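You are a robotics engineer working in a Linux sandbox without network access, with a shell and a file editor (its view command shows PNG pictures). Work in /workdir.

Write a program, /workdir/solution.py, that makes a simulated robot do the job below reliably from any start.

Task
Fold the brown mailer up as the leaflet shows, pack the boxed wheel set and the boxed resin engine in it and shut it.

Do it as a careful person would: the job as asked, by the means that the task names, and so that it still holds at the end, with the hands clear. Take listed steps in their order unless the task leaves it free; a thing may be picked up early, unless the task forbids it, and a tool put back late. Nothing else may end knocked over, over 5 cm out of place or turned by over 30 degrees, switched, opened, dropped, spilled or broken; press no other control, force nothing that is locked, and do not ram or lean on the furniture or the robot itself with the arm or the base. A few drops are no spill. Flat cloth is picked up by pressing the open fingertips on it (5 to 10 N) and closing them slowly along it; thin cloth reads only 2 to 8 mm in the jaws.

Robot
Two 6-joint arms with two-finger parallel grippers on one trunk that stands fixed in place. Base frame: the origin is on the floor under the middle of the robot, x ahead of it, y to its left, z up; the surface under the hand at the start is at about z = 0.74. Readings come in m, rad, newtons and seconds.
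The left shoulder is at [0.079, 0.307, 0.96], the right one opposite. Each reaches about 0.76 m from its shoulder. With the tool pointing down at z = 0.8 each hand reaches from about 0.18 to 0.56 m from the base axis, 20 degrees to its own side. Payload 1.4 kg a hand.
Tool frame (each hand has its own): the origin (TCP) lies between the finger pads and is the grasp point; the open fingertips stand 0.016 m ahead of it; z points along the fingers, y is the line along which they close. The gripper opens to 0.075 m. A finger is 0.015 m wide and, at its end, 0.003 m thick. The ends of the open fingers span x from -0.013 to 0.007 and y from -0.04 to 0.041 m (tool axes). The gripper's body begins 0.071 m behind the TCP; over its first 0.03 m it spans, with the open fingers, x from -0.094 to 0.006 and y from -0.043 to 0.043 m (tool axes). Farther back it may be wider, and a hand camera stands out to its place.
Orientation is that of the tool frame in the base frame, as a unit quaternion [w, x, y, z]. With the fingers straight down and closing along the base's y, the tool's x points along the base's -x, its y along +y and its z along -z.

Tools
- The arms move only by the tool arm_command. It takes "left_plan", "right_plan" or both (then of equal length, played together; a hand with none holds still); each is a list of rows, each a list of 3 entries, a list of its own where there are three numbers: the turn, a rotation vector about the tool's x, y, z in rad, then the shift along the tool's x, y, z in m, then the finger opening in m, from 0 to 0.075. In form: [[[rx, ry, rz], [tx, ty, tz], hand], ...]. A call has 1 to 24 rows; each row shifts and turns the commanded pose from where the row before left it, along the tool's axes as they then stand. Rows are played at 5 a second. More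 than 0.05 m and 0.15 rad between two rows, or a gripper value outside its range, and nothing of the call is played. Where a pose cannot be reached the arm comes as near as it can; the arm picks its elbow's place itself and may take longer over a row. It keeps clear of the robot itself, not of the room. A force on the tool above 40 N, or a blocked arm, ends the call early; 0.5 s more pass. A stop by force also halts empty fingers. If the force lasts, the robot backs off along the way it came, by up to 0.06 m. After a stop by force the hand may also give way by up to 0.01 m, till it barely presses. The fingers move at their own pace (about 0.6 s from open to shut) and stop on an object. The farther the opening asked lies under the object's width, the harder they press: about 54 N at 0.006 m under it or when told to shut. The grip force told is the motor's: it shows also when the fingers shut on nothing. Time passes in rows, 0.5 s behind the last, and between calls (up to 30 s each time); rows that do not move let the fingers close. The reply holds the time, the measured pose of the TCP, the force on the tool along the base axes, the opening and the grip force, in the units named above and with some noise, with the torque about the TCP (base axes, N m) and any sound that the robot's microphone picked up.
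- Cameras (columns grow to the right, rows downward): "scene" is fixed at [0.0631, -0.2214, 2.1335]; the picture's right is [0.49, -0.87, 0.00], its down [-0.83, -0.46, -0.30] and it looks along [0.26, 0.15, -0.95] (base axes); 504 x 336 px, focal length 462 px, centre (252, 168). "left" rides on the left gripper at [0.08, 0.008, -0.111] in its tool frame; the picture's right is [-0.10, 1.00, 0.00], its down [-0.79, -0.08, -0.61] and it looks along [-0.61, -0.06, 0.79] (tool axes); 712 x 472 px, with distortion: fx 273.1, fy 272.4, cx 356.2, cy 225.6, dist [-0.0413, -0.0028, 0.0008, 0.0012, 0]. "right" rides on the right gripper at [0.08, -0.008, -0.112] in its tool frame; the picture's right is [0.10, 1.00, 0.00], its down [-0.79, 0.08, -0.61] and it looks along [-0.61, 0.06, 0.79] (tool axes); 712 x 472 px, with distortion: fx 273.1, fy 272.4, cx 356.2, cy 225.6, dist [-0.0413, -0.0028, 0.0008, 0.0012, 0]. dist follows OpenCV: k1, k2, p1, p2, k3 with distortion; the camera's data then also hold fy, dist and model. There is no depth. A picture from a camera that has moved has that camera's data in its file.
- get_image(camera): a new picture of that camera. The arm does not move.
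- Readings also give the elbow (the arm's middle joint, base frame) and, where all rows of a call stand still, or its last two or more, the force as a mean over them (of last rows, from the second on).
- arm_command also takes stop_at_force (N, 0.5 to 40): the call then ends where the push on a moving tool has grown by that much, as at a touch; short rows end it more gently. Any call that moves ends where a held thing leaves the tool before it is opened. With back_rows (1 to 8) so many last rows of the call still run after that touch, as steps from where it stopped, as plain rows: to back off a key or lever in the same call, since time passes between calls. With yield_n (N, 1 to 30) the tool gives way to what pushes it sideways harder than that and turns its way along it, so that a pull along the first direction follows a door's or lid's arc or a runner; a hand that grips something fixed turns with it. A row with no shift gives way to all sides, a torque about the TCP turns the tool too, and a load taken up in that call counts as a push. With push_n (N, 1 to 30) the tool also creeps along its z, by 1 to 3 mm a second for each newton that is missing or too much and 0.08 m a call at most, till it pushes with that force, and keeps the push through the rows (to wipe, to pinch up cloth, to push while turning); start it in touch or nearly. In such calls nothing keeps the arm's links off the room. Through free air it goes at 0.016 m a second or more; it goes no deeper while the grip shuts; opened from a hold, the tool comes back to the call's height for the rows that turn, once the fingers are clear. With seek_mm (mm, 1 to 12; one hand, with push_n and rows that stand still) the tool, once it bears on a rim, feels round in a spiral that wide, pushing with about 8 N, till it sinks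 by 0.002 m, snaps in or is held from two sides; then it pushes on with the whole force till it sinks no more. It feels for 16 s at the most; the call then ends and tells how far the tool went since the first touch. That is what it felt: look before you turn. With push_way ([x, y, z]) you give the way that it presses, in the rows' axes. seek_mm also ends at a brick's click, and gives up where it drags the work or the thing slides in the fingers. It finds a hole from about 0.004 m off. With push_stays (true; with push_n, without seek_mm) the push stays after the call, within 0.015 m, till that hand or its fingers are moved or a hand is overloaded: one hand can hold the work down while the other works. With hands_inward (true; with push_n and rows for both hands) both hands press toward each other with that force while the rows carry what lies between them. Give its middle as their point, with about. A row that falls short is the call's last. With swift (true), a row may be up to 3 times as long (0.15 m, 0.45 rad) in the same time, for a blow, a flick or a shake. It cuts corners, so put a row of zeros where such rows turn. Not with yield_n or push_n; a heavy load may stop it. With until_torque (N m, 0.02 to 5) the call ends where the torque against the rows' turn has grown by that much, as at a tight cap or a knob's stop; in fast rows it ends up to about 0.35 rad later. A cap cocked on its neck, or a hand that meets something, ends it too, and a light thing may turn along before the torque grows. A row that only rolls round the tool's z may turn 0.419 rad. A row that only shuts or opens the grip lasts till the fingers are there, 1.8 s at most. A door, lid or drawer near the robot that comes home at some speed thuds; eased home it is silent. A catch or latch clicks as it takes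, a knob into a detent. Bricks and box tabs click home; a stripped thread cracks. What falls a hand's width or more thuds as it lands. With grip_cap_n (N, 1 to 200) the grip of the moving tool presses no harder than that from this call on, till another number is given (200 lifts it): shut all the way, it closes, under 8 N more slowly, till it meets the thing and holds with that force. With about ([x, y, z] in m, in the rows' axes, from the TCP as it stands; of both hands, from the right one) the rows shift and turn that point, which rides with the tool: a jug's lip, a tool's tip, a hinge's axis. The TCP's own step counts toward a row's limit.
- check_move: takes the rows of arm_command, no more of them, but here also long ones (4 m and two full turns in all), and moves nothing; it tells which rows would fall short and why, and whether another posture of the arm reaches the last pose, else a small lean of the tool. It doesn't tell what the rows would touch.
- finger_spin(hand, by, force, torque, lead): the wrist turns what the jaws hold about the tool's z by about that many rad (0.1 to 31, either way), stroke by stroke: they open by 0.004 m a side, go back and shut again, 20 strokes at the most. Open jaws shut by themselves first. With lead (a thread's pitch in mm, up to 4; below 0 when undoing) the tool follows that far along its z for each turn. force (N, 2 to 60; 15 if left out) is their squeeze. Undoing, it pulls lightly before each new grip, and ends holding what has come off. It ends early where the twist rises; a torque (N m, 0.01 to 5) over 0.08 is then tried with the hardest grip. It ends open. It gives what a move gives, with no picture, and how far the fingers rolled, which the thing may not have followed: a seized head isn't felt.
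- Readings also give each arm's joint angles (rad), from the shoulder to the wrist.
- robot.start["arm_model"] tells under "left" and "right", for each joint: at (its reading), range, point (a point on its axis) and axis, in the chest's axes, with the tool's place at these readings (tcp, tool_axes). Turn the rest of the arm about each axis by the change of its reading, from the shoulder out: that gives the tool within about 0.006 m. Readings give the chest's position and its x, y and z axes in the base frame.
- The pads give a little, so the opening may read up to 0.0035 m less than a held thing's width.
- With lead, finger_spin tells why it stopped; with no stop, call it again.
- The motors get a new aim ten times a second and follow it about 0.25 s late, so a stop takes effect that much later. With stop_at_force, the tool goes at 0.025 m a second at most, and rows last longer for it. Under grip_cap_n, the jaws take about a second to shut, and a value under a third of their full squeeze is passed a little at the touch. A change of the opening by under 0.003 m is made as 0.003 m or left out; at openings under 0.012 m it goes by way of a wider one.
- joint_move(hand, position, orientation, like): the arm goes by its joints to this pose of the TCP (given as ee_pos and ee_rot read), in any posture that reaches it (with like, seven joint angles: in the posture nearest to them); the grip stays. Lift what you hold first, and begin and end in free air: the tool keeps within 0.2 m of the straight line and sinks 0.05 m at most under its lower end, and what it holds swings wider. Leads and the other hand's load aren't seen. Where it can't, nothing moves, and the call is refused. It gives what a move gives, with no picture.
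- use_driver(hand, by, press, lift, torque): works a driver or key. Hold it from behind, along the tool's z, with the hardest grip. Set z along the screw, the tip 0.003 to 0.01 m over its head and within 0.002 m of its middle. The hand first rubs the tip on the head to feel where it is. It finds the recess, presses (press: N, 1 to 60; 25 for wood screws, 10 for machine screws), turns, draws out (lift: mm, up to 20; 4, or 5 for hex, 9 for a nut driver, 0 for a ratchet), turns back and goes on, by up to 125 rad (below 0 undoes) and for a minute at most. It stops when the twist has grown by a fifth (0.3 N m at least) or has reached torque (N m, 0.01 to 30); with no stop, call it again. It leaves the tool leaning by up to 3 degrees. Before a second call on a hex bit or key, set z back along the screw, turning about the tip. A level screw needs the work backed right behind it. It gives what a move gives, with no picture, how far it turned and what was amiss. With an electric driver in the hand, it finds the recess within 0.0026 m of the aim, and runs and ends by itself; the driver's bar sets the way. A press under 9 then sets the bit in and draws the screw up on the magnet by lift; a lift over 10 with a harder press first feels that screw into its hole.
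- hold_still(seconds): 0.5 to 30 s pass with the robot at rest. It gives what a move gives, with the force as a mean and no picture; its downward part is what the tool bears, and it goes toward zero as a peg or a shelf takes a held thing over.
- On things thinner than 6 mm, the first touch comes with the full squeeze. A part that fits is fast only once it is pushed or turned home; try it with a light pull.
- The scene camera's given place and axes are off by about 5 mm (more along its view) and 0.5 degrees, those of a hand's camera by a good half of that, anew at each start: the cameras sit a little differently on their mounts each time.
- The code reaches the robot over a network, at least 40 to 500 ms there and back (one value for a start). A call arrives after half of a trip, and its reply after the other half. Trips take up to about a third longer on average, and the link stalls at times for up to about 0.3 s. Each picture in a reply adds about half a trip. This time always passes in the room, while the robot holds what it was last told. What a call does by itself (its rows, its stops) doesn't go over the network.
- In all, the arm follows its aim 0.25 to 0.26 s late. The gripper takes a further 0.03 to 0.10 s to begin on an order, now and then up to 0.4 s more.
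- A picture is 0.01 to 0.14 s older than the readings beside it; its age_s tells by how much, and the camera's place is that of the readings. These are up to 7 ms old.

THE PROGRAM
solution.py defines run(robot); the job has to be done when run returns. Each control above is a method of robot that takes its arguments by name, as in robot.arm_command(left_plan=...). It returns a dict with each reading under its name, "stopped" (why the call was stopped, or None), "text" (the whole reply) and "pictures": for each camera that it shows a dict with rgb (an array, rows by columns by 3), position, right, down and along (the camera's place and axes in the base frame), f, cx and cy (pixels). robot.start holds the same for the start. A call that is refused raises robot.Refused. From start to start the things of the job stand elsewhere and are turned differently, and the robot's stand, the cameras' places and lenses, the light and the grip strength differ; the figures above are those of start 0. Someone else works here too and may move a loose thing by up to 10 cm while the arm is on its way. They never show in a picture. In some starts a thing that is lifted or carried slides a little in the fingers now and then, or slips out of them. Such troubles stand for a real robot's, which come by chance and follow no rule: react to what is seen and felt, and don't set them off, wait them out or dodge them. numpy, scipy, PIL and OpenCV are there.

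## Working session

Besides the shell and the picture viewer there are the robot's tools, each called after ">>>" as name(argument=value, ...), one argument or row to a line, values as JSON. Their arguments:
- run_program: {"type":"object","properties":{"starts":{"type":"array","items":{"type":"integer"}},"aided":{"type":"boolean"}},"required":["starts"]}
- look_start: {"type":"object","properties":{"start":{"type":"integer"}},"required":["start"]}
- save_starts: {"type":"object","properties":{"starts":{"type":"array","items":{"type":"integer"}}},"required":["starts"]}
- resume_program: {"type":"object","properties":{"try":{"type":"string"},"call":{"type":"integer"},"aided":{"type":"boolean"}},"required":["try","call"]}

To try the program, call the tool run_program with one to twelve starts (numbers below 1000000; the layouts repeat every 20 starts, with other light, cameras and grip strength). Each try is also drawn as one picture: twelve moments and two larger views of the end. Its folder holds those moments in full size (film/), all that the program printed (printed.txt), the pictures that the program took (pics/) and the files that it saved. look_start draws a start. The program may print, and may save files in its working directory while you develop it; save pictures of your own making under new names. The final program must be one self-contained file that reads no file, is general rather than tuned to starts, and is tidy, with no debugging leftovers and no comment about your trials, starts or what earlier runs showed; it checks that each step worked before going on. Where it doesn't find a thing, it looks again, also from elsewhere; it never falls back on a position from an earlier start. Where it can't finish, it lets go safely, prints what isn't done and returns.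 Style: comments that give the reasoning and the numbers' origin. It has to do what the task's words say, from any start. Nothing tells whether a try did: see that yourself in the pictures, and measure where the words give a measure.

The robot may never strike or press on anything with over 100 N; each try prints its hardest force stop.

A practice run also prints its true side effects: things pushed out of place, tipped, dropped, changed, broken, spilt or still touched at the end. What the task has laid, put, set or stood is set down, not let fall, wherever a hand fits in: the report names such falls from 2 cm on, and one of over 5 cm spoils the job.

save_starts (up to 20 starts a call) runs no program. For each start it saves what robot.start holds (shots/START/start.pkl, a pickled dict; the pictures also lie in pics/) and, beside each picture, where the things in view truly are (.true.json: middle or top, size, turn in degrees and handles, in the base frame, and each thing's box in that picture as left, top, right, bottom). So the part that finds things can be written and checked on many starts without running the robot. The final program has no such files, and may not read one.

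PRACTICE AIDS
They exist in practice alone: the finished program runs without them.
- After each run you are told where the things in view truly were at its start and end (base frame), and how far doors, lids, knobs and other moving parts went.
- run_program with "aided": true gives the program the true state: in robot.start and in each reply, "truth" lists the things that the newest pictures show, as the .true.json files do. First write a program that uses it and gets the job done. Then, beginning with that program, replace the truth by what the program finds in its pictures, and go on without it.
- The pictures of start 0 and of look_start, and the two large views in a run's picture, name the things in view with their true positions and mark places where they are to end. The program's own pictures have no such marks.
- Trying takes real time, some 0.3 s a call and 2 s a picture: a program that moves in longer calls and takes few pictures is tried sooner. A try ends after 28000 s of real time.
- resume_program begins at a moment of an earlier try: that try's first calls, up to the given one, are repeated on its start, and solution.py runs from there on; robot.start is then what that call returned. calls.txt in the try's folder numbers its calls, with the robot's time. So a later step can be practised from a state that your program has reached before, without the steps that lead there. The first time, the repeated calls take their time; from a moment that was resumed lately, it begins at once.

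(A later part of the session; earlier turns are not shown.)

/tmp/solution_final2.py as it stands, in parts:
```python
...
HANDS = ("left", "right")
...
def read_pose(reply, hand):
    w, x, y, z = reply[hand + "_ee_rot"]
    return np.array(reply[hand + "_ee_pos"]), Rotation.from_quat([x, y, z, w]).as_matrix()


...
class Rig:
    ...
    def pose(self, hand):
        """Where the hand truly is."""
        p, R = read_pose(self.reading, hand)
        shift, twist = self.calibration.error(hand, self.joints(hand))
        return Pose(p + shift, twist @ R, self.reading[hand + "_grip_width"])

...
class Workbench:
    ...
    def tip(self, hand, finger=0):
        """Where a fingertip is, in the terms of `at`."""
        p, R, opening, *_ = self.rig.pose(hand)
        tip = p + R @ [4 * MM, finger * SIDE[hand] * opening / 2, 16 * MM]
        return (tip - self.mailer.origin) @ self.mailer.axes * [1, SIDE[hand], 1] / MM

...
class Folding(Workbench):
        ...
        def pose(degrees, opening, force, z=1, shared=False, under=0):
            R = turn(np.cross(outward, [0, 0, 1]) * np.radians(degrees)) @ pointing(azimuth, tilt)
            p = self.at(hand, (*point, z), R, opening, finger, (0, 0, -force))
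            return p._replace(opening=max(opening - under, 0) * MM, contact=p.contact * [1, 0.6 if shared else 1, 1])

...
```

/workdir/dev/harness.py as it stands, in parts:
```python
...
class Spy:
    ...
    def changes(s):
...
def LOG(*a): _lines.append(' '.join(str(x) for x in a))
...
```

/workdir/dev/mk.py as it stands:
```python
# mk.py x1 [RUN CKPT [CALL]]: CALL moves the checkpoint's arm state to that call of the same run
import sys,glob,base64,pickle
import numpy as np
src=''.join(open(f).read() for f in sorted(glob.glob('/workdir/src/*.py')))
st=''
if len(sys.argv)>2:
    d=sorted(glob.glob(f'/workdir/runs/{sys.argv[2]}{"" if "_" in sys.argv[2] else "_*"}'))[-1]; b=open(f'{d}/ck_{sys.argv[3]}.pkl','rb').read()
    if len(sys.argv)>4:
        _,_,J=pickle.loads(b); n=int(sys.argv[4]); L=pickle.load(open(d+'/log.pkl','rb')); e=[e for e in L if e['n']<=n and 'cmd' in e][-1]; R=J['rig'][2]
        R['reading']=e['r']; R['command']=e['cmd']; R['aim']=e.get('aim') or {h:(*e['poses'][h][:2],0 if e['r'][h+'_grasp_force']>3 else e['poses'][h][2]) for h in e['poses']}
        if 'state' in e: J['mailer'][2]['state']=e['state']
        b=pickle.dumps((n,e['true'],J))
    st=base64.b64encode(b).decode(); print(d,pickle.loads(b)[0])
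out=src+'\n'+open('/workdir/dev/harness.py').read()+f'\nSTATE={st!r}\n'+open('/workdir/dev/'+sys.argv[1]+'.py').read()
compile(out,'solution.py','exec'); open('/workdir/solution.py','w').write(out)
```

```bash
cd /workdir; ls runs | tail -3; cat runs/103_start234/pics/607_right.json; echo; sed -n '/^class View/,/^def /p' src/b_vision.py | head -70; sed -n '/^class Sighting/,$p' src/b_vision.py | head -90
```

```text
103_start239
104_start234
105_start234
{"position": [0.274, -0.3389, 1.0286], "right": [-0.9034, 0.4288, -0.0117], "down": [0.0856, 0.2067, 0.9746], "along": [0.4203, 0.8795, -0.2235], "f": 273.1, "cx": 356.2, "cy": 225.6, "fy": 272.4, "dist": [-0.0413, -0.0028, 0.0008, 0.0012, 0], "model": "radial", "age_s": 0.019}
class View:
    """A picture with its camera; `q` and `tool` are the readings of the arm that carries it."""

    # Corners of a finger (mm, tool frame, y from its pad): the tip, the foot and the palm.
    FINGER = np.array([(x, y, z) for xs, ys, z in (((-8, 5), (0, 3), 16), ((-88, 7), (0, 23), -58), ((-94, 7), (0, 30), -95))
                       for x in xs for y in ys]) * MM

    def __init__(self, name, picture, q=None, tool=None, opening=0):
        self.name, self.q, self.tool = name, q, tool
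        self.rgb = np.asarray(picture["rgb"])
        self.focal = np.array([picture["f"], picture.get("fy", picture["f"])])
        self.centre = np.array([picture["cx"], picture["cy"]]) - 0.5
        self.dist = np.asarray(picture.get("dist", np.zeros(5)), float)
        axes = np.array([picture["right"], picture["down"], picture["along"]]).T
        self.told = np.array(picture["position"], float), turn(rotvec(axes))
        self.eye, self.axes = self.told
        colour = self.rgb.astype(np.float32)
        self.log = np.log((colour[..., 0] + colour[..., 1]) / 2 + 8)
        # Card and wood are warm in colour, and the card is the redder one. The robot is dark grey.
        red, green, blue = np.log(blur(colour, 1) + 3).transpose(2, 0, 1)
        self.warm = red - blue > 0.25
        self.hue = (red - green - 0.45 * (green - blue)) * self.warm
        # In the paint of the two boxes green exceeds the other colours by about 0.8, in wood and card by under 0.2.
        self.paint = np.int16(np.sign(red - green) * (2 * green - red - blue > 0.45) * (green > np.log(24)))
        self.clear = np.ones(red.shape, np.uint8)
        for side in (-1, 1) if tool else ():
            corners = tool[0] + (self.FINGER + [0, opening / 2, 0]) * [1, side, 1] @ tool[1].T
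            cv2.fillConvexPoly(self.clear, cv2.convexHull(self.project(corners).astype(np.int32)), 0)
        robot = cv2.morphologyEx(np.uint8((red - blue < 0.35) & (red < np.log(110))), cv2.MORPH_OPEN, np.ones((5, 5)))
        self.usable = cv2.erode(self.clear * (1 - robot), np.ones((9, 9)))
        self.fields = {}

    def correct(self, twist):
        """Put the camera at its told pose, shifted and turned by twist."""
        self.eye, self.axes = self.told[0] + twist[:3], turn(twist[3:]) @ self.told[1]

    def project(self, points):
        """Pixels of points; those out of the lens's field go far off the picture."""
        c = (points - self.eye) @ self.axes
        xy = c[..., :2] / np.maximum(c[..., 2:], 1e-3)
        x, y, r2 = xy[..., 0], xy[..., 1], dot(xy, xy)
        k1, k2, p1, p2, k3 = self.dist
        gain = 1 + r2 * (k1 + r2 * (k2 + r2 * k3))
        bent = np.stack([x * gain + 2 * p1 * x * y + p2 * (r2 + 2 * x * x),
                         y * gain + p1 * (r2 + 2 * y * y) + 2 * p2 * x * y], -1)
        return np.where(((r2 < 4) & (c[..., 2] > 0.01))[..., None], bent * self.focal + self.centre, -1000.0)

    @staticmethod
    def sample(image, pixels, how=cv2.INTER_LINEAR):
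        grid = pixels.astype(np.float32).reshape(pixels.shape[0], -1, 2)
        return cv2.remap(image, grid, None, how).reshape(pixels.shape[:-1] + image.shape[2:])

    def outline(self, mailer, k=slice(None)):
        """The marks k as they would show: place, pixel, outward direction in the picture, and kind of edge."""
        at, normal, face = mailer.marks(k)
        hidden, backed = mailer.cover(self.eye, at + 1.5 * MM * normal)
        sight = unit(self.eye - at)
        cut = (dot(sight, normal) > 0.12) & ~MARK_CREASE[k]
        flat = MARK_CREASE[k] & (np.abs(mailer.state[..., 2 + MARK_PANEL[k]]) < 0.5)
        at = at + face * (np.sign(dot(sight, face)) * ~cut * CARD / 2 * MM)[..., None]
        pixel = self.project(at)
        along = unit(self.project(at + np.cross(face, normal) * MM) - pixel)
        across = along[..., ::-1] * [-1, 1] * np.sign(dot(sight, face))[..., None]
        return at, pixel, across, np.select([hidden, cut, flat, backed], [HIDDEN, CUT, CREASE, INNER], RIM)

    def evidence(self, mailer, reach):
        """How much the picture looks like an edge at up to `reach` pixels across each visible mark."""
        outline = self.outline(mailer)
        k = np.flatnonzero(outline[3] != HIDDEN)
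        at, pixel, across, kind = (part[k] for part in outline)
class Sighting:
    """Finds the mailer's place and folds in a pair of pictures, from how it stood and how it should stand now."""

    def __init__(self, views, calibration, before, expected, firm):
        self.views, self.before, self.expected = views, before, expected
        self.free = np.array([name not in firm for name in NAMES[1:]])
        self.change = expected.state - before.state
        # Folds that were not worked on keep their angle within a few degrees; the narrow tops hardly show theirs.
        folds = [0.02 if name.endswith("top") else 0.06 for name in NAMES[1:]]
        self.spread = np.r_[0.05, 0.05, 0.3, (folds + 0.15 * np.abs(self.change[3:])) * self.free]
        bases = [calibration.basis(view) for view in views]
        self.twists = np.concatenate([A @ calibration.x for A, _ in bases])
        self.cov = block_diag(np.diag(self.spread ** 2), *(A @ calibration.cov @ A.T + play for A, play in bases))
        self.aim(self.twists)
        self.random = np.random.default_rng(0)

    def aim(self, twists):
        for view, twist in zip(self.views, twists.reshape(-1, 6)):
            view.correct(twist)

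    def scores(self, states, k, width):
        return np.concatenate([sum(view.score(Mailer.of(batch), k, width) for view in self.views)
                               for batch in np.array_split(states, 1 + len(states) // 100)])

    def refine(self, state, widths=(4, 2.5, 1.6, 1.2)):
        """The nearest good fit."""
        size = len(state)
        z, _, support = fit(self.views, Mailer.of(state), np.r_[np.zeros(size), self.twists], self.cov, widths=widths)
        state = state + z[:size]
        worth = self.scores(state[None], slice(None), 1.2)[0] - self.cost(state)
        self.aim(self.twists)
        return Fit(worth, support.sum() / max(len(support), 100), state, z[size:])

    def cost(self, states):
        """What the pictures must gain to make us believe in folds other than the expected ones."""
        off = (states - self.expected.state)[..., 3:]
        beyond = np.abs(off + self.change[3:] / 2) - np.abs(self.change[3:]) / 2
        return (5 * np.abs(off) + 20 * np.maximum(beyond, 0)).sum(-1)

    def place(self, state, reach, count):
        """The best place for this shape of the mailer, by drawing at random and closing in on the best draws."""
        states = np.tile(state, (count, 1))
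        states[:, :3] += self.random.uniform(-1, 1, (count, 3)) * reach
        # A mailer that was slid may have come only part of the way.
        states[:, :3] -= self.random.uniform(0, 1, (count, 1)) ** 3 * self.change[:3]
        for width, jitter in ((4, 0.005), (4, 0.003), (2, 0.0015), (2, 0)):
            states = states[np.argsort(-self.scores(states, slice(None, None, 9), width))[:12 + count // 150]]
            if jitter:
                states = np.repeat(states, 8, 0)
                states[:, :3] += self.random.normal(0, jitter, (len(states), 3)) * [1, 1, 7]
        return states[0]

    def swing(self, state, i):
        """The state with the fold of panel i at its best other angle, and how much better that fits."""
        angles = np.radians(np.arange(-36, 141, 3))
        k = np.flatnonzero(CARRIES[i, MARK_PANEL])[::2]
        states = np.tile(state, (len(angles) + 1, 1))
        states[1:, 2 + i] = angles
        sunk = Mailer.of(states).marks(k)[0][..., 2].min(1) < TABLE - 0.004
        worth = 2 * self.scores(states, k, 2) - self.cost(states) - 1000 * sunk
        worth[1:][np.abs(angles - state[2 + i]) < 0.1] = -np.inf
        j = 1 + worth[1:].argmax()
        return states[j], worth[j] - worth[0]

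    def refold(self, best):
        """Swing each fold through its range, with the folds that it carries, and keep what fits the pictures better."""
        folds = [i for i in np.flatnonzero(self.free) + 1 if not NAMES[i].endswith("top")]
        for i in folds:
            self.aim(best.twists)
            state, gain = self.swing(best.state, i)
            for child in [j for j in folds if j != i and CARRIES[i, j] and abs(state - best.state).max() > 0.2]:
                other, more = self.swing(state, child)
                if more > 0:
                    state, gain = other, gain + more
            if gain > -3:
                best = max(best, self.refine(state))
        return best

    def solve(self):
        """Look near the expected place first, then as far as the mailer may have been moved."""
        expected, before = self.expected.state, self.before.state
        best = self.refold(max(self.refine(expected), self.refine(self.place(expected, (0.02, 0.02, 0.12), 300))))
        for reach, count in (((0.06, 0.06, 0.3), 1500), ((0.12, 0.12, 0.5), 6000)):
            if best.support < SOUND:
                shapes = expected, np.r_[expected[:3], before[3:]]
                best = max(best, self.refold(max(self.refine(self.place(shape, reach, count)) for shape in shapes)))
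        self.aim(best.twists)
        return best
```

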